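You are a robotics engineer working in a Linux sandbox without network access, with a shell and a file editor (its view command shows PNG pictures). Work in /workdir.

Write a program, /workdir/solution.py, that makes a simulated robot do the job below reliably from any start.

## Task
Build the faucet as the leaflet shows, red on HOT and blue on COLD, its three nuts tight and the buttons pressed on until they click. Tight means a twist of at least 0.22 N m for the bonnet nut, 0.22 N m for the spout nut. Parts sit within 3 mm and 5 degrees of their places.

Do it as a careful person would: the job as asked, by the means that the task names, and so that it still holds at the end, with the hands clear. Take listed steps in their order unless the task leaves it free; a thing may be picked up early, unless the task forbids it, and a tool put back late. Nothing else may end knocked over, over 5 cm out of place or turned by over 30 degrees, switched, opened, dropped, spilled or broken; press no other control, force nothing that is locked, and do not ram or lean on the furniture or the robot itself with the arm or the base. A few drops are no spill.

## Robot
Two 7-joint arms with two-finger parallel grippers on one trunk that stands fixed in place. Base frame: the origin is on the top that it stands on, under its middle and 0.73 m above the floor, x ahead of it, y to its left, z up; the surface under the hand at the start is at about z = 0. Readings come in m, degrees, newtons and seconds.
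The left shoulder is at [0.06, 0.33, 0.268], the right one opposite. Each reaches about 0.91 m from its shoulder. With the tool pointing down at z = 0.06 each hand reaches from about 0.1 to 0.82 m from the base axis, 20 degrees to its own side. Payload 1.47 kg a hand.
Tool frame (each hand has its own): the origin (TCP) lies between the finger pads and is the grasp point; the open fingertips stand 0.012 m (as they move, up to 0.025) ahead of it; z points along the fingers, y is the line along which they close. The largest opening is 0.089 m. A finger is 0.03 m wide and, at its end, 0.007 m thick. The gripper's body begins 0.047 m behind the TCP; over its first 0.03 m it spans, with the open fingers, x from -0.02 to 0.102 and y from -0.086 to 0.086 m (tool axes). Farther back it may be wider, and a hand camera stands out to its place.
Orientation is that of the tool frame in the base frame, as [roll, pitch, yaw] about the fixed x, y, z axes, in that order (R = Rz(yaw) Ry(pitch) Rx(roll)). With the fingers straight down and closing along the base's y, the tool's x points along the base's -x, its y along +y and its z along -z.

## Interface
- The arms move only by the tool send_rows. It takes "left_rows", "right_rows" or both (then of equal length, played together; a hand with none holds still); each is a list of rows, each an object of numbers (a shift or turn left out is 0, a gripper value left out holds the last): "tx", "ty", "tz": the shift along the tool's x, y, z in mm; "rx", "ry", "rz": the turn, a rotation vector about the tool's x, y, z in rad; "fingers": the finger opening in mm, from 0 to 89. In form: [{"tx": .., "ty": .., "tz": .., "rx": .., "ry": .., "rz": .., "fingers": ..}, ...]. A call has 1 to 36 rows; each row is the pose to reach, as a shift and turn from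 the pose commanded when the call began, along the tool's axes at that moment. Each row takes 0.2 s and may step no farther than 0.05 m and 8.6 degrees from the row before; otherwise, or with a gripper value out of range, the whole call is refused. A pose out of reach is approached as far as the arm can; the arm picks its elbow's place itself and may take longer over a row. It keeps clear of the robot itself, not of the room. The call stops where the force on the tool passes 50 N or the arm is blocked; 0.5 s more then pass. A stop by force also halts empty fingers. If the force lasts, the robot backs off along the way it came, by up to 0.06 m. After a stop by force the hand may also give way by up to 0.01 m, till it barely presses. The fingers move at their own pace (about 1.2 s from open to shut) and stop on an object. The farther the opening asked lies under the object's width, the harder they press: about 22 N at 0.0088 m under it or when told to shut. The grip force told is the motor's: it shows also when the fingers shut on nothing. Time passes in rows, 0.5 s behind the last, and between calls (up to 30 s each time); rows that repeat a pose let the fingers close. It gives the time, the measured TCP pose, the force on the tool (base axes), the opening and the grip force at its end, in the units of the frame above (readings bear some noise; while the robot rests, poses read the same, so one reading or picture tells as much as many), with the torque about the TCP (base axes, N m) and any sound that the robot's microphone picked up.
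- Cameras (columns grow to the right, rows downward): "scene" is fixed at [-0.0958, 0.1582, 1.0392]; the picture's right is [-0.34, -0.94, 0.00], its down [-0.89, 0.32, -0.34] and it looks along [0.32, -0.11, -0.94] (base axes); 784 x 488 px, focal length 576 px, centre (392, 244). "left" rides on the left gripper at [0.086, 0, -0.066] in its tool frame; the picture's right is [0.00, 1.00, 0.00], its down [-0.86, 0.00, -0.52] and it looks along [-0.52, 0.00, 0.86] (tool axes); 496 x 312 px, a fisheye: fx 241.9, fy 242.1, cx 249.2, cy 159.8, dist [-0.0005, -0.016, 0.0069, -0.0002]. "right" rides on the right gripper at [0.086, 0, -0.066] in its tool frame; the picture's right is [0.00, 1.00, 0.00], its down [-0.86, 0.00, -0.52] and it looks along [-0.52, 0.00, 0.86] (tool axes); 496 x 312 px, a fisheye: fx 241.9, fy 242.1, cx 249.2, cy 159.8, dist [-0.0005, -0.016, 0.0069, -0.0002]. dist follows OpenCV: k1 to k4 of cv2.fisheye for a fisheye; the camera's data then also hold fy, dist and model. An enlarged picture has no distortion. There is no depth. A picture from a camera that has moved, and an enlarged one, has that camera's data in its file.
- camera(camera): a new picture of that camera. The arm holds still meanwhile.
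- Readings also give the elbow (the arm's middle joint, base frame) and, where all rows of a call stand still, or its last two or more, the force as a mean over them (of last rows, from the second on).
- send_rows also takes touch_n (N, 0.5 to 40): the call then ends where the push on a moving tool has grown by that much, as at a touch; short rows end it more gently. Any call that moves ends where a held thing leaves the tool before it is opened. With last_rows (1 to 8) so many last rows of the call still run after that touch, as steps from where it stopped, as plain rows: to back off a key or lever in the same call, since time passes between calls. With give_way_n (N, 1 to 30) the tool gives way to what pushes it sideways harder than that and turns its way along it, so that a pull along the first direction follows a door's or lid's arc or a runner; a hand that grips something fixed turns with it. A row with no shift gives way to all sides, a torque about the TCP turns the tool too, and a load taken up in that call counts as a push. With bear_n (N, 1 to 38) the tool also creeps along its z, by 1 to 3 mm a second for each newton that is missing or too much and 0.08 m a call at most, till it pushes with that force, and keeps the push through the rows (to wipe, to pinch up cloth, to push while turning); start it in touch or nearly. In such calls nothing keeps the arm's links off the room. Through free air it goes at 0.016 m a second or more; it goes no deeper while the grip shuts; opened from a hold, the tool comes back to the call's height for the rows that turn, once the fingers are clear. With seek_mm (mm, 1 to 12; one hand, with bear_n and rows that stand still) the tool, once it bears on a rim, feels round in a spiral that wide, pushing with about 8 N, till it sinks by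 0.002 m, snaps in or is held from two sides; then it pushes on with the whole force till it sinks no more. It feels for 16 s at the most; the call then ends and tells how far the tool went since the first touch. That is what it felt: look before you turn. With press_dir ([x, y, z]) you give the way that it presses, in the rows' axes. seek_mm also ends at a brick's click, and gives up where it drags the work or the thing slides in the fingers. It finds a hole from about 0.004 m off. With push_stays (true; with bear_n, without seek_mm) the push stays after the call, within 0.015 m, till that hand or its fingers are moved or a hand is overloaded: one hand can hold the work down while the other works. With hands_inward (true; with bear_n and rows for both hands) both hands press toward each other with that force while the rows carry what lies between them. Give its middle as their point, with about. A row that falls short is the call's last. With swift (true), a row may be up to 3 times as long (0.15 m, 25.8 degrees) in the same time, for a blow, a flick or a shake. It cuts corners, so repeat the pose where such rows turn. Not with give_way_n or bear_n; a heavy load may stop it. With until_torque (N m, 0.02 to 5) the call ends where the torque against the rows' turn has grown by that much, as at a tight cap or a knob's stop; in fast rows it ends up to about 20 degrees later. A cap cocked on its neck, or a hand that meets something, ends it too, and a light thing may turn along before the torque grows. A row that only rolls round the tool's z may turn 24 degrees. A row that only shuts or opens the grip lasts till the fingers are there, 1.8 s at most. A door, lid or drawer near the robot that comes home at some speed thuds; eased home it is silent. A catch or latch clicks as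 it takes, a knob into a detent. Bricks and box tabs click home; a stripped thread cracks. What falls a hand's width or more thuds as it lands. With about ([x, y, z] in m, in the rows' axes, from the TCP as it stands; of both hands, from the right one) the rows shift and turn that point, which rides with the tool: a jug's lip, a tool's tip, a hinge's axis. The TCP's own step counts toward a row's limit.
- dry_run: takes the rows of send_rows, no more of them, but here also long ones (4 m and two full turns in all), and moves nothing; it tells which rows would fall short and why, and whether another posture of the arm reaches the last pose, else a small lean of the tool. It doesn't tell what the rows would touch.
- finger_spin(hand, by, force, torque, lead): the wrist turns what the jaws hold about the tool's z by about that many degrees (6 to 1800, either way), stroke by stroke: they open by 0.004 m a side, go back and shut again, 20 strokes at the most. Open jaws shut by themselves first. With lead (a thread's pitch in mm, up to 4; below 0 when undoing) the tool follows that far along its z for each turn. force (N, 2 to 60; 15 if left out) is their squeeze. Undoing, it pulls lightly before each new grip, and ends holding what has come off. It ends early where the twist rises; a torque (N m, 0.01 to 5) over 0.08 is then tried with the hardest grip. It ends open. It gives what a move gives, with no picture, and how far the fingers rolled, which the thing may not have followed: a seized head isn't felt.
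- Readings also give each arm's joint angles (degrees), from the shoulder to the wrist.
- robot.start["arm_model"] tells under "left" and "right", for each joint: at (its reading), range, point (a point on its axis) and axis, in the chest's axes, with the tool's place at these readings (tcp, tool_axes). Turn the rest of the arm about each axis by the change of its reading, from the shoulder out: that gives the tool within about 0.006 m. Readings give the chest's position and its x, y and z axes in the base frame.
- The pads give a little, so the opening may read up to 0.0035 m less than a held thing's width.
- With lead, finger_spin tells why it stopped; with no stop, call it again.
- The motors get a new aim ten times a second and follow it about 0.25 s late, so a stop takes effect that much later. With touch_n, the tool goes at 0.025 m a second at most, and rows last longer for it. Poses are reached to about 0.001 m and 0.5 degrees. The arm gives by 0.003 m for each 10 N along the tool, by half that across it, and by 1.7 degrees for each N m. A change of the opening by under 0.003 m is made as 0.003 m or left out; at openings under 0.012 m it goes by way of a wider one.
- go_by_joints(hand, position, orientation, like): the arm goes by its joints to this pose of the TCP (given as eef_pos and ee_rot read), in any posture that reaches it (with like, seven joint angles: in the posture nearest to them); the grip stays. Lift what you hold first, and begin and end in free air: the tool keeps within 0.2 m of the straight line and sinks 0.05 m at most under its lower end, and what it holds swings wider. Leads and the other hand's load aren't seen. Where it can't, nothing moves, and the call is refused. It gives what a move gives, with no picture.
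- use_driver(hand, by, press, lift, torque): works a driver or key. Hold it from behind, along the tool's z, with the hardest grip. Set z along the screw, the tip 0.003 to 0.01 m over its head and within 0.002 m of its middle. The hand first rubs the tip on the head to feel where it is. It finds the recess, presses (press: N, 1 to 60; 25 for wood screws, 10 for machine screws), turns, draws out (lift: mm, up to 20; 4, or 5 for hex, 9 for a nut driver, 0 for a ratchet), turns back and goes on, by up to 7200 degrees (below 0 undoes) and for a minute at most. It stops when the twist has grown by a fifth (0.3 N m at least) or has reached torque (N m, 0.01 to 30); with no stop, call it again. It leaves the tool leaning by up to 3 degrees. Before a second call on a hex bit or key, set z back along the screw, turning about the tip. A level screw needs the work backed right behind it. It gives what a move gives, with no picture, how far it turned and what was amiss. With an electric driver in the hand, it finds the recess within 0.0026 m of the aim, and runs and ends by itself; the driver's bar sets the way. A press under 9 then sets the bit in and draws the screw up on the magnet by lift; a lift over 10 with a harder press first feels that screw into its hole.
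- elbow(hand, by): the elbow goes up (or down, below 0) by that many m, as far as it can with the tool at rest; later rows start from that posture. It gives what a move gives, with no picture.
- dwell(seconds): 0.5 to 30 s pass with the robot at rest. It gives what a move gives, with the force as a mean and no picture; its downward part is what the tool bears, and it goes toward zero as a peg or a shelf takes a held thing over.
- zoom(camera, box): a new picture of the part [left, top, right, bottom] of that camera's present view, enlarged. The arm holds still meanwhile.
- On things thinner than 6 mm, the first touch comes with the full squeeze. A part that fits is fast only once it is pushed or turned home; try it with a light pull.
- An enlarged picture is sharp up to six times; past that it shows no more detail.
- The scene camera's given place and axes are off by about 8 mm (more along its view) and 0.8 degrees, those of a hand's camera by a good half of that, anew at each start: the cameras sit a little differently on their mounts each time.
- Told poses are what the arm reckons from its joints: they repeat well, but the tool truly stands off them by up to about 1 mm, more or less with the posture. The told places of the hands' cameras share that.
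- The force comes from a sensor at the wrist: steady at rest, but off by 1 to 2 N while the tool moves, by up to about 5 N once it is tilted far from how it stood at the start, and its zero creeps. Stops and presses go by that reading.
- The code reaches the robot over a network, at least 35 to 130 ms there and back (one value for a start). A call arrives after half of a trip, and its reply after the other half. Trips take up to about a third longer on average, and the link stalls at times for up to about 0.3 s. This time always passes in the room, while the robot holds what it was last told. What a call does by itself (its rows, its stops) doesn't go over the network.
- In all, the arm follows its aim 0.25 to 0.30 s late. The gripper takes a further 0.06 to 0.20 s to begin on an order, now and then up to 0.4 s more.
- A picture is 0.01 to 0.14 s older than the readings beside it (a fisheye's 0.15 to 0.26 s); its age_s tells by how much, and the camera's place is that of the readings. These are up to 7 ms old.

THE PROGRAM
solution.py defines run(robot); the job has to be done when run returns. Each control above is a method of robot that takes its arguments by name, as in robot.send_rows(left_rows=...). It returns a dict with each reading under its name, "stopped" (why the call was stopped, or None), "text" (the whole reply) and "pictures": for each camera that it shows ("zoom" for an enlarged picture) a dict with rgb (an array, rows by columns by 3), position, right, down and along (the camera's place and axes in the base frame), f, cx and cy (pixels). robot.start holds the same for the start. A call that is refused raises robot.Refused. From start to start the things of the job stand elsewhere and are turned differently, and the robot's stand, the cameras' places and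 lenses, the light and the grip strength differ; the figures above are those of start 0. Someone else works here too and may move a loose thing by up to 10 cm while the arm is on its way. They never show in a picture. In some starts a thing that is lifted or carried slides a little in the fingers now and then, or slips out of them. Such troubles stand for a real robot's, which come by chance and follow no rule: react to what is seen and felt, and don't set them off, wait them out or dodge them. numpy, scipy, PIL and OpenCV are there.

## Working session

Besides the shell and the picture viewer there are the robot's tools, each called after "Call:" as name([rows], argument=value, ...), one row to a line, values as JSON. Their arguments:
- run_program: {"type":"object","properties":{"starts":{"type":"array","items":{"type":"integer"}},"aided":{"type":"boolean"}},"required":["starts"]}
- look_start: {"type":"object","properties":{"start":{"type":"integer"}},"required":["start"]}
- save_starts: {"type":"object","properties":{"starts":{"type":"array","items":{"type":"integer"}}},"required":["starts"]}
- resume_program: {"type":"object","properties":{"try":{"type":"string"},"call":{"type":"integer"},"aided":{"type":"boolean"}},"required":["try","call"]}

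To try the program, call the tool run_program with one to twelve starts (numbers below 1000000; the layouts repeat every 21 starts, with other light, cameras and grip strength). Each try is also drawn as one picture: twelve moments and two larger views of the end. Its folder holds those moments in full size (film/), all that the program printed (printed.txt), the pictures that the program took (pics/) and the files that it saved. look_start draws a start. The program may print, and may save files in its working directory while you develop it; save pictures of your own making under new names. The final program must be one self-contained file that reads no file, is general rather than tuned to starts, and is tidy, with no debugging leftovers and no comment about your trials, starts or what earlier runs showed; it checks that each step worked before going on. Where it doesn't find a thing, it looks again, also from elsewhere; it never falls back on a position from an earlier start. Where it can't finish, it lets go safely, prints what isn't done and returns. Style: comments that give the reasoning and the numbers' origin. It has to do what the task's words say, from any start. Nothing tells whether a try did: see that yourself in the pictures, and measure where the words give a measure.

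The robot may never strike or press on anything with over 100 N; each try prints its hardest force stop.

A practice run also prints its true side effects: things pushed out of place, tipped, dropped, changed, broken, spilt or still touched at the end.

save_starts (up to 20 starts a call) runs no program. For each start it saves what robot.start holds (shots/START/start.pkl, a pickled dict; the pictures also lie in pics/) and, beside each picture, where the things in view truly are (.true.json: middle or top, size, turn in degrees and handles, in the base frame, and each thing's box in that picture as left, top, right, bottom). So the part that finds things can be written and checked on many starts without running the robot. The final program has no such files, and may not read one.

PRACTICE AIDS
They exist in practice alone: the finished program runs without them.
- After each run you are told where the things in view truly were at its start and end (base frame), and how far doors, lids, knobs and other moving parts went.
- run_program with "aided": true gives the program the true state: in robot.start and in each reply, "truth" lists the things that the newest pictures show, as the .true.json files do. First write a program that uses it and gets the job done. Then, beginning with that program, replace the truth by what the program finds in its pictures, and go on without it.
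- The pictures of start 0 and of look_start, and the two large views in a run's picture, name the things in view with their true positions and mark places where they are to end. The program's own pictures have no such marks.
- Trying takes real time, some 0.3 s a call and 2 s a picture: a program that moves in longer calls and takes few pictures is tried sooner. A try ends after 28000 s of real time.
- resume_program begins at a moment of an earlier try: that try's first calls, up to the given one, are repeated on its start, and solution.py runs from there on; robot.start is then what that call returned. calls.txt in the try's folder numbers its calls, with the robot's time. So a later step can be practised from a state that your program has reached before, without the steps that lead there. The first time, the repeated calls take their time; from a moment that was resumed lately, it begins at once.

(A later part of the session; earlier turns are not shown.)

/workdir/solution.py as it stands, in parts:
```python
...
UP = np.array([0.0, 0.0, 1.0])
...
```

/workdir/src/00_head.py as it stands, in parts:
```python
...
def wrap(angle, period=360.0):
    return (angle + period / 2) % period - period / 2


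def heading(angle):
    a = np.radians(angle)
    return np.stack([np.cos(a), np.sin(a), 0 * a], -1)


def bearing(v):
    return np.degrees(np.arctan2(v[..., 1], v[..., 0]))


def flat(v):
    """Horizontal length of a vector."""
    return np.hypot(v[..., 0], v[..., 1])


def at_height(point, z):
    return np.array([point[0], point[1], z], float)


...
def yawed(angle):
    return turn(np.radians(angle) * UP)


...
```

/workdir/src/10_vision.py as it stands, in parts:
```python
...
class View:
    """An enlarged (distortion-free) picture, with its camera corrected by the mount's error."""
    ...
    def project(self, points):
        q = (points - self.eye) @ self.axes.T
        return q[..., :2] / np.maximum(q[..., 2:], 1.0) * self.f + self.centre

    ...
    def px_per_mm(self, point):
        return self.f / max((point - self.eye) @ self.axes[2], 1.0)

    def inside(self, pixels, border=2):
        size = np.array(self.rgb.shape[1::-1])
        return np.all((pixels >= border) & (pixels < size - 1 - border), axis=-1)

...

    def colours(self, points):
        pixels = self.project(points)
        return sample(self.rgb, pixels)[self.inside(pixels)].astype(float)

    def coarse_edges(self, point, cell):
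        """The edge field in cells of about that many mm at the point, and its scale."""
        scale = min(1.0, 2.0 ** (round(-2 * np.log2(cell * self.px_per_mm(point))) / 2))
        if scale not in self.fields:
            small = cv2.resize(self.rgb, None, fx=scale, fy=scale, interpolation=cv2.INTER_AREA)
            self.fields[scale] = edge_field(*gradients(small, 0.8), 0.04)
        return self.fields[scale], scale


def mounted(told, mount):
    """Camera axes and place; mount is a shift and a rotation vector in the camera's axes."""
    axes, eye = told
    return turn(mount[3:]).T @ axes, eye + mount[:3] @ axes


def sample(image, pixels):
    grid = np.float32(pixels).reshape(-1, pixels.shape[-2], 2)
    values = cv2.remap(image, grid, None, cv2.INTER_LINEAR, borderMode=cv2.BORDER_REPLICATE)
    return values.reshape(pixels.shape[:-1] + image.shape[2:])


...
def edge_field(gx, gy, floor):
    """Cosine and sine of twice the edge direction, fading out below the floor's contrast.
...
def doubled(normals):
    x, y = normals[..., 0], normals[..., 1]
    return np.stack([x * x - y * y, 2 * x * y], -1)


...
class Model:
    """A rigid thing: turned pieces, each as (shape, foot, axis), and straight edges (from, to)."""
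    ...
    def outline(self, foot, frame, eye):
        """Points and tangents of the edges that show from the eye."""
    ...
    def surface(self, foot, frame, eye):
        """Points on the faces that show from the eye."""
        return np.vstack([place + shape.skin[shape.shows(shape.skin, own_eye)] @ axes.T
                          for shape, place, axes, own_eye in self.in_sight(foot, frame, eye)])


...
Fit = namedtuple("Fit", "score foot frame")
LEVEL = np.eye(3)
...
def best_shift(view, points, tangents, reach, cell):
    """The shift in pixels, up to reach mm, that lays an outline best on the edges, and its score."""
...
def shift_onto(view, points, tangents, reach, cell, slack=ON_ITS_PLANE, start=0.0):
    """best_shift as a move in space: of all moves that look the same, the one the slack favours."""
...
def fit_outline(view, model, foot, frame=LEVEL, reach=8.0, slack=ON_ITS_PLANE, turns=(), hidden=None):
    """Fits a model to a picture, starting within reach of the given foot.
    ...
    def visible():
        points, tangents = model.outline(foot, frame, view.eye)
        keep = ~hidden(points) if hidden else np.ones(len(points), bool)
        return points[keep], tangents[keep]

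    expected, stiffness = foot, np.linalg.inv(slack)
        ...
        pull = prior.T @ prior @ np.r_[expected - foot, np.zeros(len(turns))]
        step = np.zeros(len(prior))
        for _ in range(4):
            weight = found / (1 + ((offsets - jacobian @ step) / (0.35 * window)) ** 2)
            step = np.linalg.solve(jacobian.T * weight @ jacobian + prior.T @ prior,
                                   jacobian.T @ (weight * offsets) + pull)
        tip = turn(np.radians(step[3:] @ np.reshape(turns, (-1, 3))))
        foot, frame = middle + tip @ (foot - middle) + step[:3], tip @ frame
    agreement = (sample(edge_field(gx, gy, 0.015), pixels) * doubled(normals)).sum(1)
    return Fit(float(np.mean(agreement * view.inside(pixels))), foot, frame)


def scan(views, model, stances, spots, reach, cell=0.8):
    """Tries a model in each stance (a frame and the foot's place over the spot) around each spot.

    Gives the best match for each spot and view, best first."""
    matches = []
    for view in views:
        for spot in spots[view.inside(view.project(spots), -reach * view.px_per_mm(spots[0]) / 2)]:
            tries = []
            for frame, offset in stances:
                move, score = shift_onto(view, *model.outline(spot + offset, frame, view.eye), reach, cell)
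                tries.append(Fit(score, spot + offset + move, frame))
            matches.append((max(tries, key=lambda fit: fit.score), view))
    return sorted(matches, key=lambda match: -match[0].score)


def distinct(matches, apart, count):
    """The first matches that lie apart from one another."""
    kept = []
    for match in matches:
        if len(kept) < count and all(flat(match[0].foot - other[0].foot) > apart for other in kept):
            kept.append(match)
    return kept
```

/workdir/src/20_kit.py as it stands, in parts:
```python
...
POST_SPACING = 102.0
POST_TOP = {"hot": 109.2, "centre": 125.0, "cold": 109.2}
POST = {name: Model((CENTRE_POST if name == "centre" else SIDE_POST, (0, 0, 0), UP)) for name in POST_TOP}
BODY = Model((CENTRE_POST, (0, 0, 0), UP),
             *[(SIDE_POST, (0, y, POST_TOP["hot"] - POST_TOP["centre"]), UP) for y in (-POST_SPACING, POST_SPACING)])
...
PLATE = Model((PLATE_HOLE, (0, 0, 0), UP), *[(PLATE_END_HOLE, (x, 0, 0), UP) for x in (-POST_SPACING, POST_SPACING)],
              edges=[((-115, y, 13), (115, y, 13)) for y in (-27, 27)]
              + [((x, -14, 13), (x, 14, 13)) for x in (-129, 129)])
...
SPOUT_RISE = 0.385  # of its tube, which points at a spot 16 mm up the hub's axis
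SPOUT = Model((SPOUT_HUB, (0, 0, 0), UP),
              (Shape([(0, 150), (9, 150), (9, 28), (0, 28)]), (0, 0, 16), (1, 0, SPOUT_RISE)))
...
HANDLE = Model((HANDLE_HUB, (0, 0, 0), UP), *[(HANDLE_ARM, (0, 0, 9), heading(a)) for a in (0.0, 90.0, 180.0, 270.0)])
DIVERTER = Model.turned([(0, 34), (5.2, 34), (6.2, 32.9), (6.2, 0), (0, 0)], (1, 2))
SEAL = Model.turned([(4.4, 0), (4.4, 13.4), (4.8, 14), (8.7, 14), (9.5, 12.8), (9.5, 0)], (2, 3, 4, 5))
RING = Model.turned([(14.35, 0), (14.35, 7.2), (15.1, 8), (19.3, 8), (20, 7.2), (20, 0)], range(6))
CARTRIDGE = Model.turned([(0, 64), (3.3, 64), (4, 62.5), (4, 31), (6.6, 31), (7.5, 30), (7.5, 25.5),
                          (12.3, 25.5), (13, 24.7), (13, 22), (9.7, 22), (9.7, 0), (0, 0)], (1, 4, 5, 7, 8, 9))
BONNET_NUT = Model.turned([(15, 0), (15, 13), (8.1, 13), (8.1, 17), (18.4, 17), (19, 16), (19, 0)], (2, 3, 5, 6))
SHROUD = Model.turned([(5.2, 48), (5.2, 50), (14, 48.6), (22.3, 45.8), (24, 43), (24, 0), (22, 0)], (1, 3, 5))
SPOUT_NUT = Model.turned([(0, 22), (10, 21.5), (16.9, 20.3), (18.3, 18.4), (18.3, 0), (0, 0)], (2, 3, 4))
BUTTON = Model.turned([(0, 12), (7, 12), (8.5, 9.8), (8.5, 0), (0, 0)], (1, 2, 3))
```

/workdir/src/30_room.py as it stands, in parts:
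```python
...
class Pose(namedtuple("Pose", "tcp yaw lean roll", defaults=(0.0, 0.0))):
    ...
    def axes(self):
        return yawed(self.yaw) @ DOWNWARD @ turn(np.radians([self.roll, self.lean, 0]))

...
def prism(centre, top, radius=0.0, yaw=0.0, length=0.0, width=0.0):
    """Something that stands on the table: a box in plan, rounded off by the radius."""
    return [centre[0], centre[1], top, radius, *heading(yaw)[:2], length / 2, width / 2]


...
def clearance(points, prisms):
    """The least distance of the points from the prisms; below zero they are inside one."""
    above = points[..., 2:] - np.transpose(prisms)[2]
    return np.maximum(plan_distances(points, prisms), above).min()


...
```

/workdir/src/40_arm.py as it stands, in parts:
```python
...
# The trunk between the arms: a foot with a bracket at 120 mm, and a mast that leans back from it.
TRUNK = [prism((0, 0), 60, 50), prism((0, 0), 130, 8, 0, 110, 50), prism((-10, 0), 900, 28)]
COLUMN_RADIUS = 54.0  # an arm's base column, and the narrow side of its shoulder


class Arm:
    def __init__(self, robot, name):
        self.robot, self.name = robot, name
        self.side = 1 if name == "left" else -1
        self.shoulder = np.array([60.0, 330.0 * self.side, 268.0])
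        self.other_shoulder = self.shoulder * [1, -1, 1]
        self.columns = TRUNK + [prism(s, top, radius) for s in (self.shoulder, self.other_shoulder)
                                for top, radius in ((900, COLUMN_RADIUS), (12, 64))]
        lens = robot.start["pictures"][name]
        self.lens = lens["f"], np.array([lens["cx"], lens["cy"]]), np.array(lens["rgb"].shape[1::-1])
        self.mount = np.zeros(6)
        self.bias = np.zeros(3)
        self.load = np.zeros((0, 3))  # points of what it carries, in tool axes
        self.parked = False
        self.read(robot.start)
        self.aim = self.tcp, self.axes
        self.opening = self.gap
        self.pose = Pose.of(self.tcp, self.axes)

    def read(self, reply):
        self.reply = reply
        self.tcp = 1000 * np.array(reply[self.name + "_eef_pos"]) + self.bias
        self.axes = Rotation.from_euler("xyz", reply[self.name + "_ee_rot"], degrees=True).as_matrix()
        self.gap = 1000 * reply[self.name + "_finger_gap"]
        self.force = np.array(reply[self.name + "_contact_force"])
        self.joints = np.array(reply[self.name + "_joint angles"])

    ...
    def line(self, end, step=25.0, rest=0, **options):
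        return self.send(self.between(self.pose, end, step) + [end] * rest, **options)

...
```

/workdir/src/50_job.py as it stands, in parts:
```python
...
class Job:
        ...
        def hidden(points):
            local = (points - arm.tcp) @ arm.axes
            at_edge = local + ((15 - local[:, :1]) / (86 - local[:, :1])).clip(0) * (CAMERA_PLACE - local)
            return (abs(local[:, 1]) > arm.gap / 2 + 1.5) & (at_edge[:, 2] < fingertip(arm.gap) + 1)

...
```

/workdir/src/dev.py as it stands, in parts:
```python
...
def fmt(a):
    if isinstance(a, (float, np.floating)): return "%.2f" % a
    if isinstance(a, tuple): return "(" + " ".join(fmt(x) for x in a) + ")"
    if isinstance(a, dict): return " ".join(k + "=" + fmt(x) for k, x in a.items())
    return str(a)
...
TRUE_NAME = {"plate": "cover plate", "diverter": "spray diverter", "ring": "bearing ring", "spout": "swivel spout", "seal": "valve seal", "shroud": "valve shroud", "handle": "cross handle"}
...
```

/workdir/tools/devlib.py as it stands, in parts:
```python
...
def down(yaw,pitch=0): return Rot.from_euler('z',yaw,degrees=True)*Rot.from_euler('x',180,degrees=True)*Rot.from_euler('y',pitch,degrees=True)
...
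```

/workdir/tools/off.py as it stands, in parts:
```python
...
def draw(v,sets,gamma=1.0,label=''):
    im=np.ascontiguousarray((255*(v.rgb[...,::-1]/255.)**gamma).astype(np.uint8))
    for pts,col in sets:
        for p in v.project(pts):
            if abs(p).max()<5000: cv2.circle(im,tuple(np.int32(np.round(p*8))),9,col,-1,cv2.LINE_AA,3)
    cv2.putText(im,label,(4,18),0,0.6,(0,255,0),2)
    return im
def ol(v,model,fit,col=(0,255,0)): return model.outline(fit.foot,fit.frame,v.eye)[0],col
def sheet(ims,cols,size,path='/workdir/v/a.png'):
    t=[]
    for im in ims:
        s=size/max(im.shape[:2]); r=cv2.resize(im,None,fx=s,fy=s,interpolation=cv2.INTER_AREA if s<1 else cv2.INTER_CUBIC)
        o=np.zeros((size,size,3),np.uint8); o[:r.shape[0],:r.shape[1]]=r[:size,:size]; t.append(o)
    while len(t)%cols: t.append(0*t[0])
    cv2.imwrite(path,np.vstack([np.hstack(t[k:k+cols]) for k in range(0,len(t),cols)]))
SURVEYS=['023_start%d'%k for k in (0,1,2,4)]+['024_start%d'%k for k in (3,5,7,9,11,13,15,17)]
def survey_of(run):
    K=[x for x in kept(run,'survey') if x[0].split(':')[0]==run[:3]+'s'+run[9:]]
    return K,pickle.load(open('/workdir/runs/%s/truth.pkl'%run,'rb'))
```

```bash
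cd /workdir && python3 - <<'EOF'
s=open('src/10_vision.py').read()
a=s.index("def scan(")
s=s[:a]+'''def scan(views, model, stances, spots, reach, cell=0.8):
    """Tries a model in each stance (a frame, and the foot's place over the spot) around each spot.

    Gives the best match for each spot and view."""
    matches = []
    for view in views:
        frame, offset = stances[0]
        middles = spots + model.outline(offset, frame, 1000 * UP)[0].mean(0)
        near = view.inside(view.project(middles), -reach * view.px_per_mm(middles[0]) / 2)
        for spot, middle in zip(spots[near], middles[near]):
            if view.busy(middle, reach + 10, cell):
                tries = []
                for frame, offset in stances:
                    move, score = shift_onto(view, *model.outline(spot + offset, frame, view.eye), reach, cell)
                    tries.append(Fit(score, spot + offset + move, frame))
                matches.append((max(tries, key=lambda fit: fit.score), view))
    return matches


def distinct(matches, apart, count):
    """The best matches that lie apart from one another."""
    kept = []
    for match in sorted(matches, key=lambda match: -match[0].score):
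        if len(kept) < count and all(flat(match[0].foot - other[0].foot) > apart for other in kept):
            kept.append(match)
    return kept


def support(views, model, fit, reach):
    """A fit's score over all the views, each of which may show but a part of the thing."""
    shares, scores = [], []
    for view in views:
        points, tangents = model.outline(fit.foot, fit.frame, view.eye)
        seen = view.inside(view.project(points))
        if seen.sum() > 25:
            shares.append(seen.mean())
            scores.append(best_shift(view, points[seen], tangents[seen], reach, 0.8)[1])
    return np.dot(shares, scores) / max(sum(shares), 1.0)


def grid(xs, ys, spacing):
    """Spots on the table that cover those ranges."""
    x, y = np.meshgrid(*[np.arange(low, high + spacing / 2, spacing) for low, high in (xs, ys)])
    return np.column_stack([x.ravel(), y.ravel(), 0 * x.ravel()])
'''
s=s.replace('''        return self.fields[scale], scale
''','''        return self.fields[scale], scale

    def busy(self, point, radius, cell):
        """Whether there are clear edges near the point, which bare wood does not have."""
        field, scale = self.coarse_edges(point, cell)
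        half = int(radius * self.px_per_mm(point) * scale)
        left, top = np.maximum(self.project(point) * scale - half, 0).astype(int)
        return np.sum(flat(field[top:top + 2 * half, left:left + 2 * half]) > 0.6) > 25
''')
open('src/10_vision.py','w').write(s)
EOF
cat > tools/t6.py <<'EOF'
ONLY='0123'
exec(open('/workdir/tools/off.py').read())
rise=np.array([np.sin(np.radians(28)),0,np.cos(np.radians(28))])
LEAF=Model(edges=[((0,-215,0),(0,215,0))]+[((0,y,0),(0,y,0)+200*rise) for y in (-215,215)])
ims=[]
for run in SURVEYS:
    K,T=survey_of(run); V=[k[2] for k in K]
    t=time.time()
    seeds=distinct(scan(V,POST['centre'],[(LEVEL,125*UP)],grid((200,480),(-220,220),36),19),6,6)
    seeds+=[(f._replace(foot=f.foot+[0,y,15.8]),v) for f,v in distinct(scan(V,POST['hot'],[(LEVEL,109.2*UP)],grid((200,480),(-320,320),36),19),6,6) for y in (-102,102)]
    out=sorted([(support(V,BODY,f,12),f.score,f.foot) for f,v in seeds],key=lambda o:-o[0])
    print(run,'%.1fs'%(time.time()-t),[fmt(o) for o in out[:1]],[fmt(o) for o in out if flat(o[2]-out[0][2])>25][:2])
    t=time.time()
    m=[]
    for y in (-215,215):
        C=Model(edges=[((0,0,0),(0,-np.sign(y)*130,0)),((0,0,0),130*rise)])
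        for f,v in distinct(scan(V,C,[(yawed(a),0*UP) for a in np.arange(-12,12.1,2)],grid((420,640),(y-150,y+150),80),42,1.5),10,4):
            m.append(f._replace(foot=f.foot-f.frame@[0,y,0]))
    out=sorted([(support(V,LEAF,f,12),f.score,f.foot,bearing(f.frame[:,0])) for f in m],key=lambda o:-o[0])
    print('   leaf %.1fs'%(time.time()-t),[fmt(o) for o in out[:1]],[fmt(o) for o in out if flat(o[2]-out[0][2])>25][:2])
EOF
time python3 tools/t6.py
```

```text
023_start0 2.8s ['(0.79 0.83 [360.56 -50.97 125.  ])'] ['(0.44 0.83 [360.56 153.03 125.  ])', '(0.39 0.84 [ 356.12 -254.72  125.  ])']
   leaf 3.8s ['(0.90 0.73 [473.54  -0.38   0.  ] 0.00)'] ['(0.60 0.69 [472.09 -73.84  -0.  ] 0.00)', '(0.44 0.75 [529.86  56.11   0.01] 0.00)']
023_start1 2.6s ['(0.79 0.87 [308.01   3.88 125.  ])'] ['(0.40 0.84 [ 305.99 -204.42  125.  ])', '(0.39 0.84 [306.11 207.16 125.  ])']
   leaf 3.7s ['(0.85 0.96 [495.68  -3.29   0.  ] 6.00)'] ['(0.53 0.71 [485.24 115.1    0.  ] 6.00)', '(0.50 0.80 [569.8   39.36   0.  ] 6.00)']
023_start2 2.7s ['(0.74 0.73 [349.68 -54.87 125.  ])'] ['(0.42 0.86 [357.49 154.42 125.  ])', '(0.40 0.87 [ 349.42 -255.57  125.  ])']
   leaf 3.8s ['(0.77 0.94 [ 541.86 -163.97    0.  ] 4.00)'] ['(0.44 0.80 [515.2   44.04   0.01] 6.00)', '(0.43 0.74 [529.71  51.87  -0.01] 4.00)']
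023_start4 2.7s ['(0.80 0.87 [318.91   3.75 125.  ])'] ['(0.40 0.86 [316.4 205.4 125. ])', '(0.23 0.81 [268.17 210.09 125.  ])']
   leaf 3.9s ['(0.88 0.97 [501.53  75.6    0.  ] 0.00)'] ['(0.51 0.80 [ 503.04 -136.85   -0.  ] 0.00)', '(0.50 0.81 [ 493.86 -141.23    0.  ] 0.00)']
024_start3 2.8s ['(0.70 0.87 [354.84 -48.18 125.  ])'] ['(0.43 0.87 [354.84 155.82 125.  ])', '(0.40 0.74 [ 348.41 -151.68  125.  ])']
   leaf 4.1s ['(0.78 0.94 [540.41  26.18   0.  ] 8.00)'] ['(0.52 0.68 [533.83 130.62  -0.01] 6.00)', '(0.49 0.85 [611.26   0.03   0.  ] 8.00)']
024_start5 2.7s ['(0.78 0.86 [306.62   5.29 125.  ])'] ['(0.41 0.85 [ 310.17 -201.02  125.  ])', '(0.31 0.92 [ 351.45 -322.91  125.  ])']
   leaf 3.9s ['(0.88 0.98 [498.61 -48.2    0.  ] -2.00)'] ['(0.57 0.84 [509.03 173.01   0.  ] -2.00)', '(0.53 0.67 [ 495.59 -118.46   -0.01] -2.00)']
024_start7 2.7s ['(0.66 0.88 [357.97 -56.02 125.  ])'] ['(0.41 0.88 [357.97 147.98 125.  ])', '(0.38 0.84 [364.21 144.56 125.  ])']
   leaf 4.0s ['(0.82 0.95 [548.42   8.39  -0.  ] -2.00)'] ['(0.57 0.74 [552.85 106.5   -0.  ] -2.00)', '(0.57 0.68 [546.12 -82.57  -0.  ] -2.00)']
024_start9 3.0s ['(0.80 0.85 [301.78  -3.18 125.  ])'] ['(0.46 0.81 [301.4  199.62 125.  ])', '(0.43 0.87 [308.74 196.39 125.  ])']
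   leaf 4.6s ['(0.74 0.81 [490.46 -41.19  -0.  ] 2.00)'] ['(0.54 0.82 [480.1  173.74  -0.  ] 2.00)', '(0.52 0.81 [475.42 187.6    0.  ] 2.00)']
024_start11 3.6s ['(0.81 0.85 [356.77 -53.01 125.  ])'] ['(0.42 0.86 [358.22 154.39 125.  ])', '(0.39 0.85 [ 356.77 -257.01  125.  ])']
   leaf 4.6s ['(0.91 0.96 [539.66  52.97   0.  ] -6.00)'] ['(0.52 0.72 [516.36 -81.34   0.  ] -6.00)', '(0.52 0.84 [ 510.47 -154.86    0.  ] -6.00)']
024_start13 3.4s ['(0.76 0.82 [357.46 -52.25 125.  ])'] ['(0.40 0.84 [358.01 149.92 125.  ])', '(0.36 0.82 [ 357.46 -256.25  125.  ])']
   leaf 4.3s ['(0.78 0.73 [470.3   28.55  -0.  ] 2.00)'] ['(0.56 0.79 [ 476.33 -180.15   -0.  ] 2.00)', '(0.47 0.77 [468.43 -77.81  -0.  ] 4.00)']
024_start15 3.1s ['(0.66 0.79 [364.  -44.8 125. ])'] ['(0.40 0.76 [361.15 162.51 125.  ])', '(0.37 0.76 [366.46 156.26 125.  ])']
   leaf 4.3s ['(0.85 0.93 [505.15  -2.97  -0.  ] 8.00)'] ['(0.40 0.75 [556.89  64.49   0.  ] 8.00)', '(0.34 0.70 [405.01  78.02   0.  ] -2.00)']
024_start17 3.1s ['(0.64 0.81 [364.91 -59.46 125.  ])'] ['(0.39 0.81 [364.91 144.54 125.  ])', '(0.37 0.87 [ 354.11 -256.29  125.  ])']
   leaf 4.2s ['(0.95 0.94 [552.62  59.05   0.  ] -4.00)'] ['(0.53 0.85 [ 530.04 -164.69   -0.  ] -4.00)', '(0.49 0.81 [ 540.01 -158.76   -0.  ] -4.00)']
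real	1m25.688s
user	1m25.794s
sys	0m0.196s
```

```bash
cd /workdir && cat > tools/t7.py <<'EOF'
ONLY='0123'
exec(open('/workdir/tools/off.py').read())
K,T=survey_of('023_start0'); V=[k[2] for k in K]
def ortho(v,c,z,hx,hy,s):
    xs=np.arange(hx,-hx,-1/s); ys=np.arange(hy,-hy,-1/s)
    P=np.stack(np.meshgrid(xs+c[0],ys+c[1],indexing='ij'),-1); P=np.concatenate([P,np.full(P.shape[:2]+(1,),z)],-1)
    px=v.project(P); im=np.ascontiguousarray((sample(v.rgb,px)*v.inside(px)[...,None])[...,::-1])
    for x in range(-60,61,20): cv2.line(im,(0,int((hx-x)*s)),(12,int((hx-x)*s)),(0,255,0))
    for y in range(-160,161,20): cv2.line(im,(int((hy-y)*s),0),(int((hy-y)*s),12 if y%100 else 24),(0,255,0))
    return im
c=np.array([360.5,-51,125.]); ims=[]
for i in (8,10,14):
    v=V[i]; f=scan([v],BODY,[(LEVEL,125*UP)],np.array([at_height(c,0)]),14)
    if f: print(i,v.eye,f[0][0]); ims.append(ortho(v,f[0][0].foot,63,70,180,2.2))
rise=np.array([np.sin(np.radians(28)),0,np.cos(np.radians(28))])
LEAF=Model(edges=[((0,-215,0),(0,215,0))]+[((0,y,0),(0,y,0)+300*rise) for y in (-215,215)])
a=np.vstack(ims); b=np.vstack([draw(V[i],[ol(V[i],LEAF,Fit(0,np.array([473.5,0,0]),LEVEL))]) for i in (4+1,6)])
H=max(len(a),len(b)); pad=lambda x:np.pad(x,((0,H-len(x)),(0,0),(0,0)))
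cv2.imwrite('v/a.png',np.hstack([pad(a),pad(b)]))
EOF
python3 tools/t7.py
```

```text
8 [ 201.1 -131.6  389.4] Fit(score=0.5316626205342202, foot=array([357.24, -52.28, 125.  ]), frame=array([[1., 0., 0.],
       [0., 1., 0.],
       [0., 0., 1.]]))
10 [ 335.3 -230.5  389. ] Fit(score=0.7402752806808774, foot=array([358.8 , -53.39, 125.  ]), frame=array([[1., 0., 0.],
       [0., 1., 0.],
       [0., 0., 1.]]))
14 [ 470.  -109.6  389.4] Fit(score=0.4570586878225344, foot=array([360.5 , -51.71, 125.  ]), frame=array([[1., 0., 0.],
       [0., 1., 0.],
       [0., 0., 1.]]))
```

View /workdir/v/a.png

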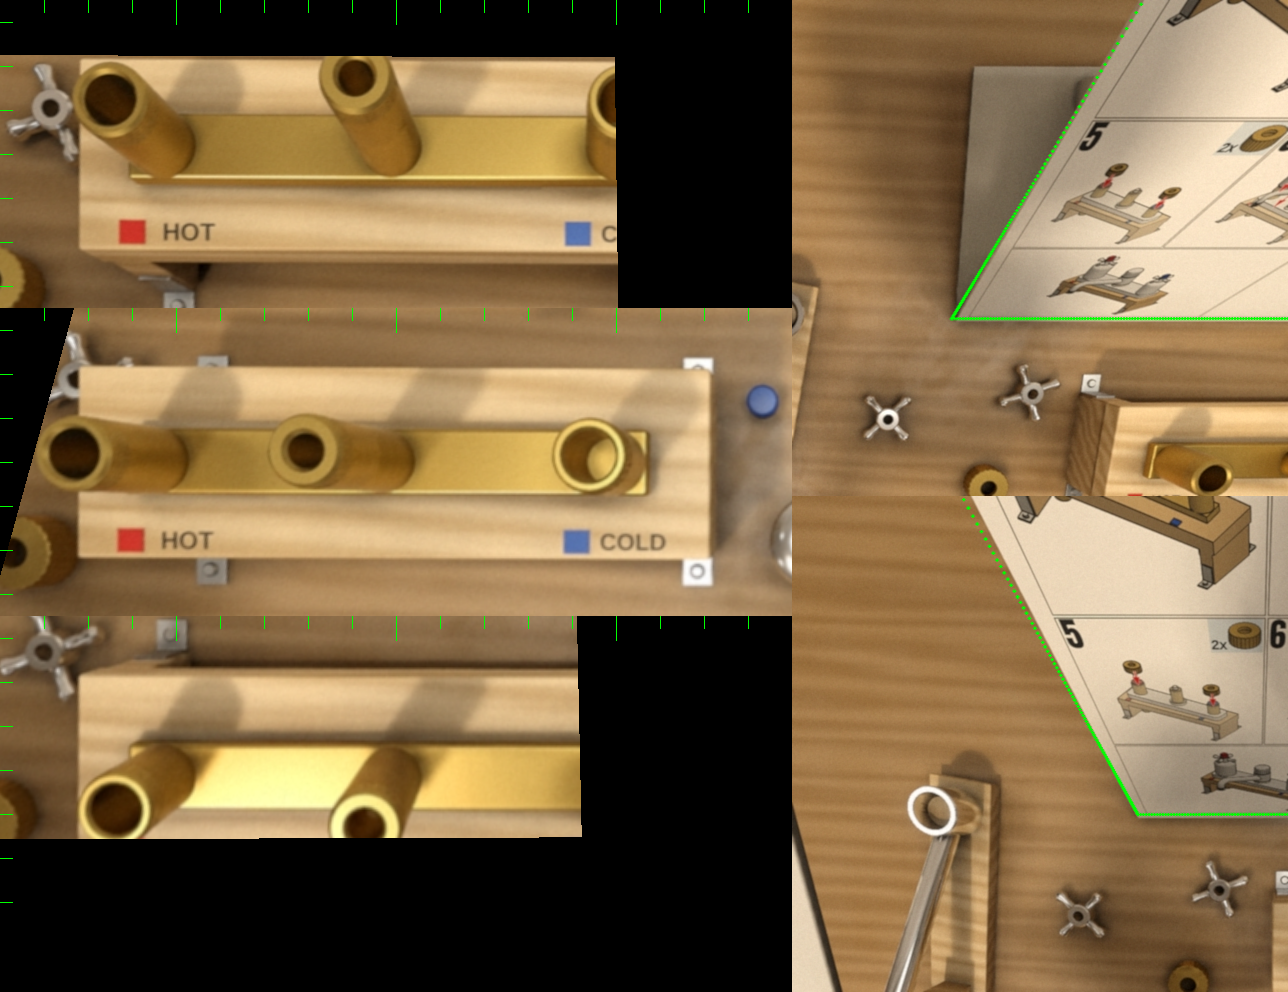

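```bash
cd /workdir
python3 - <<'EOF'
s=open('src/10_vision.py').read()
s=s.replace('''        keep = ~hidden(points) if hidden else np.ones(len(points), bool)
        return points[keep], tangents[keep]
''','''        keep = view.inside(view.project(points), -10) & ~(hidden(points) if hidden else np.False_)
        return points[keep], tangents[keep]
''')
s=s.replace('''    agreement = (sample(edge_field(gx, gy, 0.015), pixels) * doubled(normals)).sum(1)
    return Fit(float(np.mean(agreement * view.inside(pixels))), foot, frame)
''','''    agreement = (sample(edge_field(gx, gy, 0.015), pixels) * doubled(normals)).sum(1)
    whole = len(model.outline(foot, frame, view.eye)[0])
    # A few points at the picture's border can match by chance, so they count as half the outline.
    return Fit(float(agreement @ view.inside(pixels)) / max(len(points), whole / 2), foot, frame)
''')
s=s.replace('''    def colours(self, points):
        pixels = self.project(points)
        return sample(self.rgb, pixels)[self.inside(pixels)].astype(float)
''','''    def share(self, colour, points):
        """The share of the points that show this colour. The wood has green and blue at about 0.78
        and 0.52 of its red; the limits lie halfway from there to each paint."""
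        pixels = self.project(points)
        r, g, b = sample(self.rgb, pixels).T.astype(float)
        match = {"red": (g < 0.6 * r) & (b > 0.45 * g), "blue": (b > r) & (g > 0.7 * r),
                 "black": (r < 85) & (b > 0.62 * r), "white": (r > 100) & (b > 0.66 * r) & (b < 1.1 * r),
                 "brass": (b < 0.56 * r) & (g > 0.66 * r), "chrome": (b > 0.58 * r) & (b < 1.15 * r)}[colour]
        return np.mean(match & self.inside(pixels))
''')
open('src/10_vision.py','w').write(s)
EOF
cat >> src/20_kit.py <<'EOF'

# The leaflet stands behind the faucet and leans back by 28 degrees.
LEAFLET_WIDTH, LEAFLET_TOP = 430.0, 270.0
LEAFLET_RISE = np.array([np.tan(np.radians(28)), 0.0, 1.0])  # per mm of height


def leaflet_model(ends, sides):
    """The leaflet's foot line between two values of y, and its rising edges at those of sides."""
    return Model(edges=[[(0, y, 0) for y in ends]] + [[(0, y, 0), (0, y, 0) + 150 * LEAFLET_RISE] for y in sides])


# hull: upright cylinders (x, z, radius, height) that contain the part
# period: the turn after which it looks the same, or 0 if it is round
# grips: how the jaws may take it, as (bearing of the camera's side from its x axis, width)
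# tips: how far over its foot the fingertips stay, clear of what it goes into
# entry, seat: the foot's height where it meets what it goes on, and where it ends; found by touch
Kind = namedtuple("Kind", "model colour hull period grips tips entry seat")


def round_kind(model, colour, hull, width, tips, entry, seat):
    return Kind(model, colour, [(0, 0, *cylinder) for cylinder in hull], 0,
                [(bearing_, width) for bearing_ in range(0, 360, 15)], tips, entry, seat)


KINDS = {
    "plate": Kind(PLATE, "chrome", [(x, 0, 28, 14) for x in np.linspace(-104, 104, 9)], 180,
                  [(0, 54), (180, 54)], 2.5, 125, 63),
    "diverter": round_kind(DIVERTER, "white", [(6.5, 34)], 12.4, 22, 125, 99),
    "seal": round_kind(SEAL, "black", [(9.5, 14)], 19, 7, 109.2, 73),
    "ring": round_kind(RING, "white", [(20, 8)], 40, 1.5, 125, 77),
    "cartridge": round_kind(CARTRIDGE, None, [(13, 31), (4, 64)], 8.5, 38, 109.2, 87),
    "bonnet nut": round_kind(BONNET_NUT, "brass", [(19.5, 17)], 38.5, 3, 151, 101.3),
    "spout": Kind(SPOUT, "chrome", [(0, 0, 19.5, 31)] + [(x, 2 + SPOUT_RISE * x, 12, 26) for x in range(30, 171, 14)],
                  360, [(180, 18)], 29, 125, 85),
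    "shroud": round_kind(SHROUD, "chrome", [(24, 50)], 48, 20, 151, 77),
    "spout nut": round_kind(SPOUT_NUT, "chrome", [(19, 22)], 37.5, 8, 125, 117),
    "handle": Kind(HANDLE, "chrome", [(0, 0, 28, 16)], 90, [(a, 42) for a in range(45, 360, 90)], 2.5, 151, 127),
    "button": round_kind(BUTTON, None, [(8.5, 12)], 17, 3, 151, 143),
}
# The pads hold only 0.05 N m about the line of the jaws, so the spout is taken by its tube, this far
# from the hub and near its balance point.
SPOUT_GRIP = 70.0


class Part:
    def __init__(self, kind_name, post="centre"):
        self.kind_name, self.kind, self.post = kind_name, KINDS[kind_name], post
        self.name = kind_name if post == "centre" else post + " " + kind_name
        self.colour = self.kind.colour or {"hot": "red", "cold": "blue"}[post]
        self.radius = self.kind.hull[0][2]
        self.height = max(height for x, _, _, height in self.kind.hull if abs(x) < 1)
        self.foot = None  # the middle of its underside; None while it is held or missing
        self.frame = LEVEL
        self.done = False

    @property
    def axis(self):
        return self.frame[:, 2]

    @property
    def yaw(self):
        return bearing(self.frame[:, 0])

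    def hull_points(self):
        """In the part's own axes."""
        around = heading(np.arange(0, 360, 30.0))
        return np.vstack([[x, 0, z + rise] + radius * around
                          for x, z, radius, height in self.kind.hull for rise in (0, height)])

    def prisms(self):
        prisms = []
        for x, z, radius, height in self.kind.hull:
            middle = self.foot + self.frame @ [x, 0, z + height / 2]
            top = middle[2] + height / 2 * abs(self.axis[2]) + radius * flat(self.axis)
            prisms.append(prism(middle, top, radius, bearing(self.axis), height * flat(self.axis)))
        return prisms


def parts_in_order():
    """The leaflet's steps 2 to 8; the body of step 1 already stands on its stand."""
    def pair(kind_name):
        return [Part(kind_name, "hot"), Part(kind_name, "cold")]

    return [Part("plate"), Part("diverter"), *pair("seal"), Part("ring"), *pair("cartridge"), *pair("bonnet nut"),
            Part("spout"), *pair("shroud"), Part("spout nut"), *pair("handle"), *pair("button")]
EOF
cat > src/45_bench.py <<'EOF'


# ---------------------------------------------------------------- what stands where

TABLE = prism((0, 0), 0, 2000)
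WORK_AREA = (30, 650), (-560, 560)  # the table within reach, in x and y
DECK_TOP = 63.0
HOLDER_FLOOR, REST_FLOOR = 5.0, 14.5  # the feet of the parts in the holder, and of the spout on its rest


class Bench:
    """The stand, the leaflet and the parts, as last seen."""

    def __init__(self):
        self.parts = parts_in_order()
        self.middle = None  # under the centre post
        self.frame = LEVEL  # of the stand: x to its back, y to its left
        self.hot_side = 1
        self.leaflet, self.holders = [], []
        self.mistaken = []  # (kind's name, place) of matches that a closer look did not bear out

    def named(self, kind_name):
        return [part for part in self.parts if part.kind_name == kind_name]

    def on_stand(self, x, y, z=0.0):
        return self.middle + self.frame @ [x, y, z]

    def post(self, name):
        side = {"hot": self.hot_side, "centre": 0, "cold": -self.hot_side}[name]
        return self.on_stand(0, side * POST_SPACING, POST_TOP[name])

    def stand(self):
        """Its deck, the body's bar and posts, and the brackets that screw it down."""
        yaw = bearing(self.frame[:, 0])
        return [prism(self.middle, DECK_TOP, 0, yaw, 88, 288), prism(self.middle, 69, 0, yaw, 30, 236),
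                *[prism(self.post(name), top, 15) for name, top in POST_TOP.items()],
                *[prism(self.on_stand(0, y), 22, 0, yaw, 126, 18) for y in (-134, 134)]]

    def things(self, without=None):
        """Everything on the table."""
        if self.middle is None:  # not seen yet: nothing in the work area is taller than the built faucet
            return [prism((0, 0), 170, 2000), prism((760, 0), LEAFLET_TOP, 0, 0, 400, 2000)]
        prisms = self.stand() + self.leaflet + self.holders
        for part in self.parts:
            if part.foot is not None and part is not without:
                prisms += part.prisms()
        return prisms

    def find_body(self, views):
        """Each post that seems to show suggests a place for all three; the views then vote."""
        spots, guesses = grid((180, 500), (-320, 320), 36), []
        for name, offsets in (("centre", [0]), ("hot", [-POST_SPACING, POST_SPACING])):
            for fit, _ in distinct(scan(views, POST[name], [(LEVEL, POST_TOP[name] * UP)], spots, 19), 8, 6):
                guesses += [Fit(0, at_height(fit.foot + offset * frame[:, 1], POST_TOP["centre"]), frame)
                            for offset in offsets for frame in map(yawed, range(-18, 19, 6))]
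        # The cameras are not calibrated yet and disagree by up to 12 mm.
        best = max(guesses, key=lambda fit: support(views, BODY, fit, 12), default=None)
        if best is None or support(views, BODY, best, 12) < 0.5:
            return False
        self.middle, self.frame = at_height(best.foot, 0), best.frame
        return True

    def find_leaflet(self, views):
        half, guesses = LEAFLET_WIDTH / 2, []
        stances = [(yawed(yaw), 0 * UP) for yaw in range(-14, 15, 2)]
        for y in (-half, half):
            spots = grid((self.middle[0] + 90, 660), (y - 200, y + 200), 80)
            for fit, _ in distinct(scan(views, leaflet_model((0, -0.6 * y), [0]), stances, spots, 42, 1.5), 10, 4):
                guesses.append(fit._replace(foot=fit.foot - y * fit.frame[:, 1]))
        whole = leaflet_model((-half, half), (-half, half))
        best = max(guesses, key=lambda fit: support(views, whole, fit, 12), default=None)
        if best is None or support(views, whole, best, 12) < 0.6:
            best = Fit(0, self.on_stand(100, 0), self.frame)  # unseen, it may stand right behind the stand
        self.leaflet = [prism(best.foot + best.frame @ (z * LEAFLET_RISE + [110, 0, 0]), z + 30, 5,
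                              bearing(best.frame[:, 0]), 220, LEAFLET_WIDTH) for z in np.arange(0, LEAFLET_TOP, 30)]

    def read_labels(self, views):
        """The stand's front carries a coloured square 11 mm wide before each of its two words."""
        def share(colour, y):
            patch = self.on_stand(-35.5, y, DECK_TOP) + grid((-4, 4), (-4, 4), 2)
            return max(view.share(colour, patch) for view in views)

        self.hot_side = 1 if share("red", 120.5) + share("blue", -82) >= share("blue", 120.5) + share("red", -82) else -1

    def sightings(self, part, views, spots, stances):
        """Where the views may show the part, as (fit, view), the likeliest first."""
        model, period = part.kind.model, part.kind.period
        if period:  # look for its round middle first, and only there for its turn
            hub = Model((model.pieces[0][0], (0, 0, 0), UP))
            matches = []
            for frame, offset in stances:
                turned = [(yawed(yaw) @ frame, offset) for yaw in np.arange(0, period, 3 if period > 90 else 6)]
                for fit, view in distinct(scan(views, hub, [(frame, offset)], spots, 19), 8, 16):
                    matches += scan([view], model, turned, np.array([fit.foot - offset]), 3)
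        else:
            matches = scan(views, model, stances, spots, 19)
        others = self.leaflet + COLUMNS + [p for other in self.parts if other is not part and other.foot is not None
                                           and not other.done for p in other.prisms()]
        found = []
        for fit, view in matches:
            middle = fit.foot + part.height / 2 * fit.frame[:, 2]
            sight = middle + np.linspace(0.02, 0.5, 30)[:, None] * (view.eye - middle)
            if (fit.score > 0.35 and clearance(middle, others) > 0 and clearance(sight, self.stand()) > -2
                    and all(flat(middle - place) > 8 for name, place in self.mistaken if name == part.kind_name)):
                paint = view.share(part.colour, model.surface(fit.foot, fit.frame, view.eye))
                found.append((fit._replace(score=fit.score * min(1.0, paint / 0.3)), view))
        for k, (fit, view) in enumerate(found := distinct(found, 14, 6)):
            exact = fit_outline(view, model, fit.foot, fit.frame, 1.5, turns=[UP] * bool(period))
            # What matches in one view only is mostly something else, at another height.
            agreed = support(views, model, exact, 12)
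            found[k] = exact._replace(score=(fit.score + min(agreed, fit.score)) / 2), view
        return sorted(found, key=lambda match: -match[0].score)

    def find_parts(self, views):
        """The most distinctive parts come first, so that the plain ones are not mistaken for them."""
        spots = grid(*WORK_AREA, 36)
        for kind_name in ("ring", "bonnet nut", "button", "seal", "cartridge", "diverter", "spout", "plate",
                          "shroud", "handle", "spout nut"):
            floor = {"cartridge": HOLDER_FLOOR, "diverter": HOLDER_FLOOR, "spout": REST_FLOOR}.get(kind_name, 0)
            parts = self.named(kind_name)
            for colour in {part.colour for part in parts}:
                alike = [part for part in parts if part.colour == colour]
                found = self.sightings(alike[0], views, spots, [(LEVEL, floor * UP)])
                log("found", kind_name, colour, [round(fit.score, 2) for fit, _ in found])
                for part, (fit, _) in zip(alike, found):
                    if fit.score > 0.4:
                        part.foot, part.frame = fit.foot, fit.frame
        (hot, cold), (spout,) = self.named("cartridge"), self.named("spout")
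        if hot.foot is not None and cold.foot is not None and flat(hot.foot - cold.foot) < 110:
            self.holders.append(prism((hot.foot + cold.foot) / 2, 22, 0, bearing(hot.foot - cold.foot), 152, 52))
        if spout.foot is not None:  # its rest: a board, a peg in the hub and a block under the nozzle
            self.holders += [prism(spout.foot + spout.frame @ [x, 0, 0], top, 0, spout.yaw, length, width)
                             for x, top, length, width in ((85, 15, 226, 56), (0, 30, 28, 28), (175, 60, 30, 30))]
EOF
python3 - <<'EOF'
s=open('/workdir/src/40_arm.py').read()
s=s.replace('''TRUNK = [prism((0, 0), 60, 50), prism((0, 0), 130, 8, 0, 110, 50), prism((-10, 0), 900, 28)]
COLUMN_RADIUS = 54.0  # an arm's base column, and the narrow side of its shoulder
''','''TRUNK = [prism((0, 0), 60, 50), prism((0, 0), 130, 8, 0, 110, 50), prism((-10, 0), 900, 28)]
SHOULDERS = {"left": np.array([60.0, 330.0, 268.0]), "right": np.array([60.0, -330.0, 268.0])}
# Each arm stands on a flange and a column that is as thick as the narrow side of its shoulder.
COLUMNS = TRUNK + [prism(shoulder, top, radius) for shoulder in SHOULDERS.values()
                   for top, radius in ((12, 64), (900, 54))]
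''')
s=s.replace("np.array([60.0, 330.0 * self.side, 268.0])","SHOULDERS[name]")
s=s.replace('''        self.columns = TRUNK + [prism(s, top, radius) for s in (self.shoulder, self.other_shoulder)
                                for top, radius in ((900, COLUMN_RADIUS), (12, 64))]
''','')
s=s.replace("self.columns","COLUMNS")
open('/workdir/src/40_arm.py','w').write(s)
EOF
cat > tools/t8.py <<'EOF'
ONLY='01234'
exec(open('/workdir/tools/off.py').read())
def truename(p): return TRUE_NAME.get(p.kind_name, p.name if p.kind_name in ("cartridge","button") else p.kind_name)
for run in SURVEYS[int(sys.argv[1])::2]:
    K,T=survey_of(run); V=[k[2] for k in K]; t=time.time()
    lines=[]
    def log(*a): lines.append(a[1][:5]+':'+','.join('%d'%(100*x) for x in a[3][:3]))
    b=Bench(); ok=b.find_body(V); b.find_leaflet(V); b.read_labels(V); b.find_parts(V)
    bad=[]
    for p in b.parts:
        if p.foot is None: bad.append(p.name+' MISSING'); continue
        c=p.foot+p.frame@[83*(p.kind_name=='spout'),0,0]
        L=[(flat(np.array(x['centre'])*1000-c),x['yaw']) for x in T if x['name']==truename(p)]
        if L:
            d,y=min(L); dy=wrap(p.yaw-y+(90 if p.kind_name=='spout' else 0),p.kind.period) if p.kind.period else 0
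            if d>13 or abs(dy)>4: bad.append('%s off %.0f yaw %.0f'%(p.name,d,dy))
    print(run,ok,b.hot_side,'yaw',round(bearing(b.frame[:,0])),'%.0fs'%(time.time()-t),' '.join(lines),'| nut',b.named('spout nut')[0].foot,bad,flush=True)
    pickle.dump(dict(b.__dict__,parts=[(p.foot,p.frame) for p in b.parts]),open('/workdir/runs/%s/bench.pkl'%run,'wb'))
EOF
export OMP_NUM_THREADS=1; (python3 tools/t8.py 0 > /tmp/o0 2>&1 & python3 tools/t8.py 1 > /tmp/o1 2>&1; wait); cat /tmp/o0 /tmp/o1
```

```text
023_start0 True 1 yaw 0 74s ring:68,61,61 bonne:91,90,67 butto:89,63,47 butto:83,52,45 seal:90,90,45 cartr:76,32,31 cartr:69,41,34 diver:77,75,57 spout:70,10,5 plate:75,52 shrou:74,66,43 handl:60,57,28 spout:59,54,48 | nut [475.06 389.56  -0.01] ['ring off 629 yaw 0', 'spout off 5 yaw 4']
023_start2 True 1 yaw 0 66s ring:95,64,61 bonne:88,87,85 butto:90,72,42 butto:92,80,67 seal:90,90,68 cartr:77,40,35 cartr:69,49,44 diver:74,68,63 spout:67,59,54 plate:78,44 shrou:71,63,45 handl:57,54,39 spout:83,78,60 | nut [ 451.07 -366.67    0.08] ['cold bonnet nut off 15 yaw 0']
024_start3 True 1 yaw 0 61s ring:96,80,72 bonne:86,85,64 butto:91,64,45 butto:89,73,72 seal:92,90,57 cartr:75,33,7 cartr:76,37,34 diver:73,69,60 spout:57,51,50 plate:57,50,47 shrou:71,66,49 handl:54,52,37 spout:81,71,62 | nut [ 524.23 -343.48    0.07] ['spout off 16 yaw 2', 'cold handle off 4 yaw -5']
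024_start7 True 1 yaw 0 59s ring:93,63,57 bonne:88,83,77 butto:91,63,35 butto:83,52,20 seal:92,89,46 cartr:74,69,35 cartr:67,56,30 diver:79,67,60 spout:65,48,44 plate:54,41 shrou:73,70,46 handl:60,55,47 spout:75,56,48 | nut [ 576.65 -285.92    0.06] []
024_start11 True 1 yaw 0 61s ring:94,70,61 bonne:88,87,72 butto:91,70,44 butto:93,73,66 seal:93,91,48 cartr:78,44,41 cartr:69,39,34 diver:78,67,65 spout:65,49,44 plate:86,49 shrou:73,68,45 handl:61,56,18 spout:75,61,49 | nut [ 556.42 -314.85   -0.01] []
024_start15 True 1 yaw 0 62s ring:72,61,50 bonne:88,86,57 butto:91,66,47 butto:91,65,56 seal:91,91,43 cartr:75,37,12 cartr:72,65,38 diver:81,73,62 spout:63,13,0 plate:72,51,49 shrou:72,65,45 handl:55,47,10 spout:56,51,49 | nut [ 443.55 -247.01   -0.02] ['ring off 689 yaw 0']
023_start1 True 1 yaw 0 74s ring:96,61,56 bonne:91,91,77 butto:90,50,40 butto:92,73,49 seal:89,89,45 cartr:66,40,39 cartr:70,35,32 diver:72,69,69 spout:69,56,54 plate:86,57,55 shrou:66,56,53 handl:63,56,28 spout:79,66,66 | nut [ 421.37 -293.51   -0.  ] ['spout off 6 yaw 6']
023_start4 True 1 yaw 0 67s ring:95,67,60 bonne:89,88,67 butto:88,48,45 butto:91,63,47 seal:90,90,74 cartr:71,32,27 cartr:73,44,37 diver:73,63,61 spout:71,57,57 plate:91,54,53 shrou:67,64,56 handl:64,59,1 spout:82,68,61 | nut [ 410.69 -199.9     0.  ] []
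024_start5 True 1 yaw 0 66s ring:96,72,64 bonne:87,86,79 butto:91,51,46 butto:82,47,40 seal:90,89,45 cartr:73,38,36 cartr:72,35,33 diver:70,68,64 spout:69,56,56 plate:82,53,52 shrou:76,50,49 handl:56,54,2 spout:81,60,59 | nut [ 405.02 -257.02   -0.02] ['diverter off 462 yaw 0', 'cold shroud off 223 yaw 0', 'hot handle off 3 yaw -6']
024_start9 True 1 yaw 0 65s ring:96,62,56 bonne:87,86,64 butto:94,54,48 butto:94,48,45 seal:91,91,49 cartr:75,41,30 cartr:71,44,35 diver:73,61,57 spout:68,59,54 plate:78,53,50 shrou:66,66,51 handl:54,52,39 spout:80,64,61 | nut [ 425.42 -331.25    0.09] ['spout off 13 yaw 3', 'cold handle off 7 yaw 5']
024_start13 True 1 yaw 0 61s ring:96,67,61 bonne:92,90,71 butto:89,61,48 butto:92,47,46 seal:91,90,48 cartr:75,37,3 cartr:70,38,37 diver:83,71,62 spout:71,53,53 plate:88,56,53 shrou:70,67,39 handl:60,54,1 spout:76,55,32 | nut [ 491.71 -374.15   -0.02] ['cold handle off 6 yaw -5']
024_start17 True 1 yaw 0 62s ring:92,65,56 bonne:88,78,77 butto:88,59,56 butto:92,53,53 seal:92,90,71 cartr:63,55,36 cartr:69,39,38 diver:72,70,65 spout:72,59,49 plate:70,47,42 shrou:69,66,46 handl:55,53,35 spout:77,69,57 | nut [ 572.45 -259.61    0.07] []
```

```bash
cd /workdir && cat > tools/t9.py <<'EOF'
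ONLY='01234'
exec(open('/workdir/tools/off.py').read())
ims=[]
def crop(v,p,r,sets,label):
    w=View.__new__(View); w.__dict__.update(v.__dict__); c=v.project(p); h=r*v.px_per_mm(p); s=150/h
    w.rgb=cv2.warpAffine(v.rgb,np.array([[s,0,150-s*c[0]],[0,s,150-s*c[1]]]),(300,300),flags=cv2.INTER_CUBIC); w.f=v.f*s; w.centre=(v.centre-c)*s+150
    return draw(w,sets,label=label)
for run,name,model,z,col in (('023_start0','bearing ring',RING,0,'white'),('024_start15','bearing ring',RING,0,'white'),('024_start5','valve shroud',SHROUD,0,'chrome'),('023_start1','swivel spout',SPOUT,14.5,'chrome'),('024_start3','swivel spout',SPOUT,14.5,'chrome')):
    K,T=survey_of(run); V=[k[2] for k in K]
    for t in T:
        if t['name']!=name: continue
        p=at_height(np.array(t['centre'])*1000,z); fr=LEVEL
        if model is SPOUT: fr=yawed(t['yaw']-90); p=p-83*fr[:,0]
        for f,v in scan(V,model,[(fr,z*UP)],np.array([at_height(p,0)]),12):
            if not v.inside(v.project(p),5): continue
            S=model.surface(f.foot,f.frame,v.eye); c=np.median(sample(v.rgb,v.project(S)),0)
            print(run,name,'%.2f'%f.score,'share %.2f'%v.share(col,S),c,v.eye.round())
            if model is not RING: ims.append(crop(v,p+(80*fr[:,0]+40*UP if model is SPOUT else 25*UP),125 if model is SPOUT else 50,[ol(v,model,f)],'%s %.2f'%(run[9:],f.score)))
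sheet(ims,5,300)
EOF
python3 tools/t9.py
```

```text
023_start0 bearing ring 0.27 share 0.97 [248.5 227.  196.5] [470. 109. 390.]
023_start0 bearing ring 0.94 share 0.75 [255. 251. 223.] [ 335. -230.  389.]
023_start0 bearing ring 0.97 share 0.96 [255. 249. 222.] [ 470. -330.  390.]
023_start0 bearing ring 0.95 share 1.00 [247. 237. 211.] [ 470. -110.  389.]
024_start15 bearing ring 0.93 share 0.62 [249.5 232.  207.5] [470. 110. 390.]
024_start15 bearing ring 0.60 share 0.43 [233.5 215.  187.5] [ 334. -230.  390.]
024_start15 bearing ring 0.92 share 0.71 [252.  231.5 204. ] [ 334. -230.  390.]
024_start15 bearing ring 0.96 share 0.85 [242. 223. 197.] [ 470. -330.  390.]
024_start15 bearing ring 0.95 share 0.93 [254. 238. 211.] [ 470. -110.  390.]
024_start5 valve shroud 0.58 share 0.67 [119.   99.   80.5] [201. 131. 390.]
024_start5 valve shroud 0.73 share 0.65 [115.  92.  73.] [ 200. -130.  390.]
024_start5 valve shroud 0.79 share 0.62 [118.  94.  79.] [ 335. -231.  390.]
024_start5 valve shroud 0.42 share 0.28 [112.  92.  78.] [ 335. -231.  390.]
024_start5 valve shroud 0.74 share 0.59 [99. 79. 56.] [ 200. -130.  390.]
024_start5 valve shroud 0.75 share 0.58 [105.   82.5  60.5] [ 335. -231.  390.]
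023_start1 swivel spout 0.64 share 0.73 [153.  145.5 130. ] [335. 230. 389.]
023_start1 swivel spout 0.67 share 0.92 [155. 145. 120.] [470. 330. 390.]
023_start1 swivel spout 0.72 share 0.66 [158.  139.5 106. ] [469. 110. 390.]
024_start3 swivel spout 0.49 share 0.81 [146. 133. 116.] [335. 230. 390.]
024_start3 swivel spout 0.61 share 0.89 [120. 111.  98.] [470. 330. 390.]
024_start3 swivel spout 0.62 share 0.52 [144.  134.  122.5] [469. 110. 390.]
```

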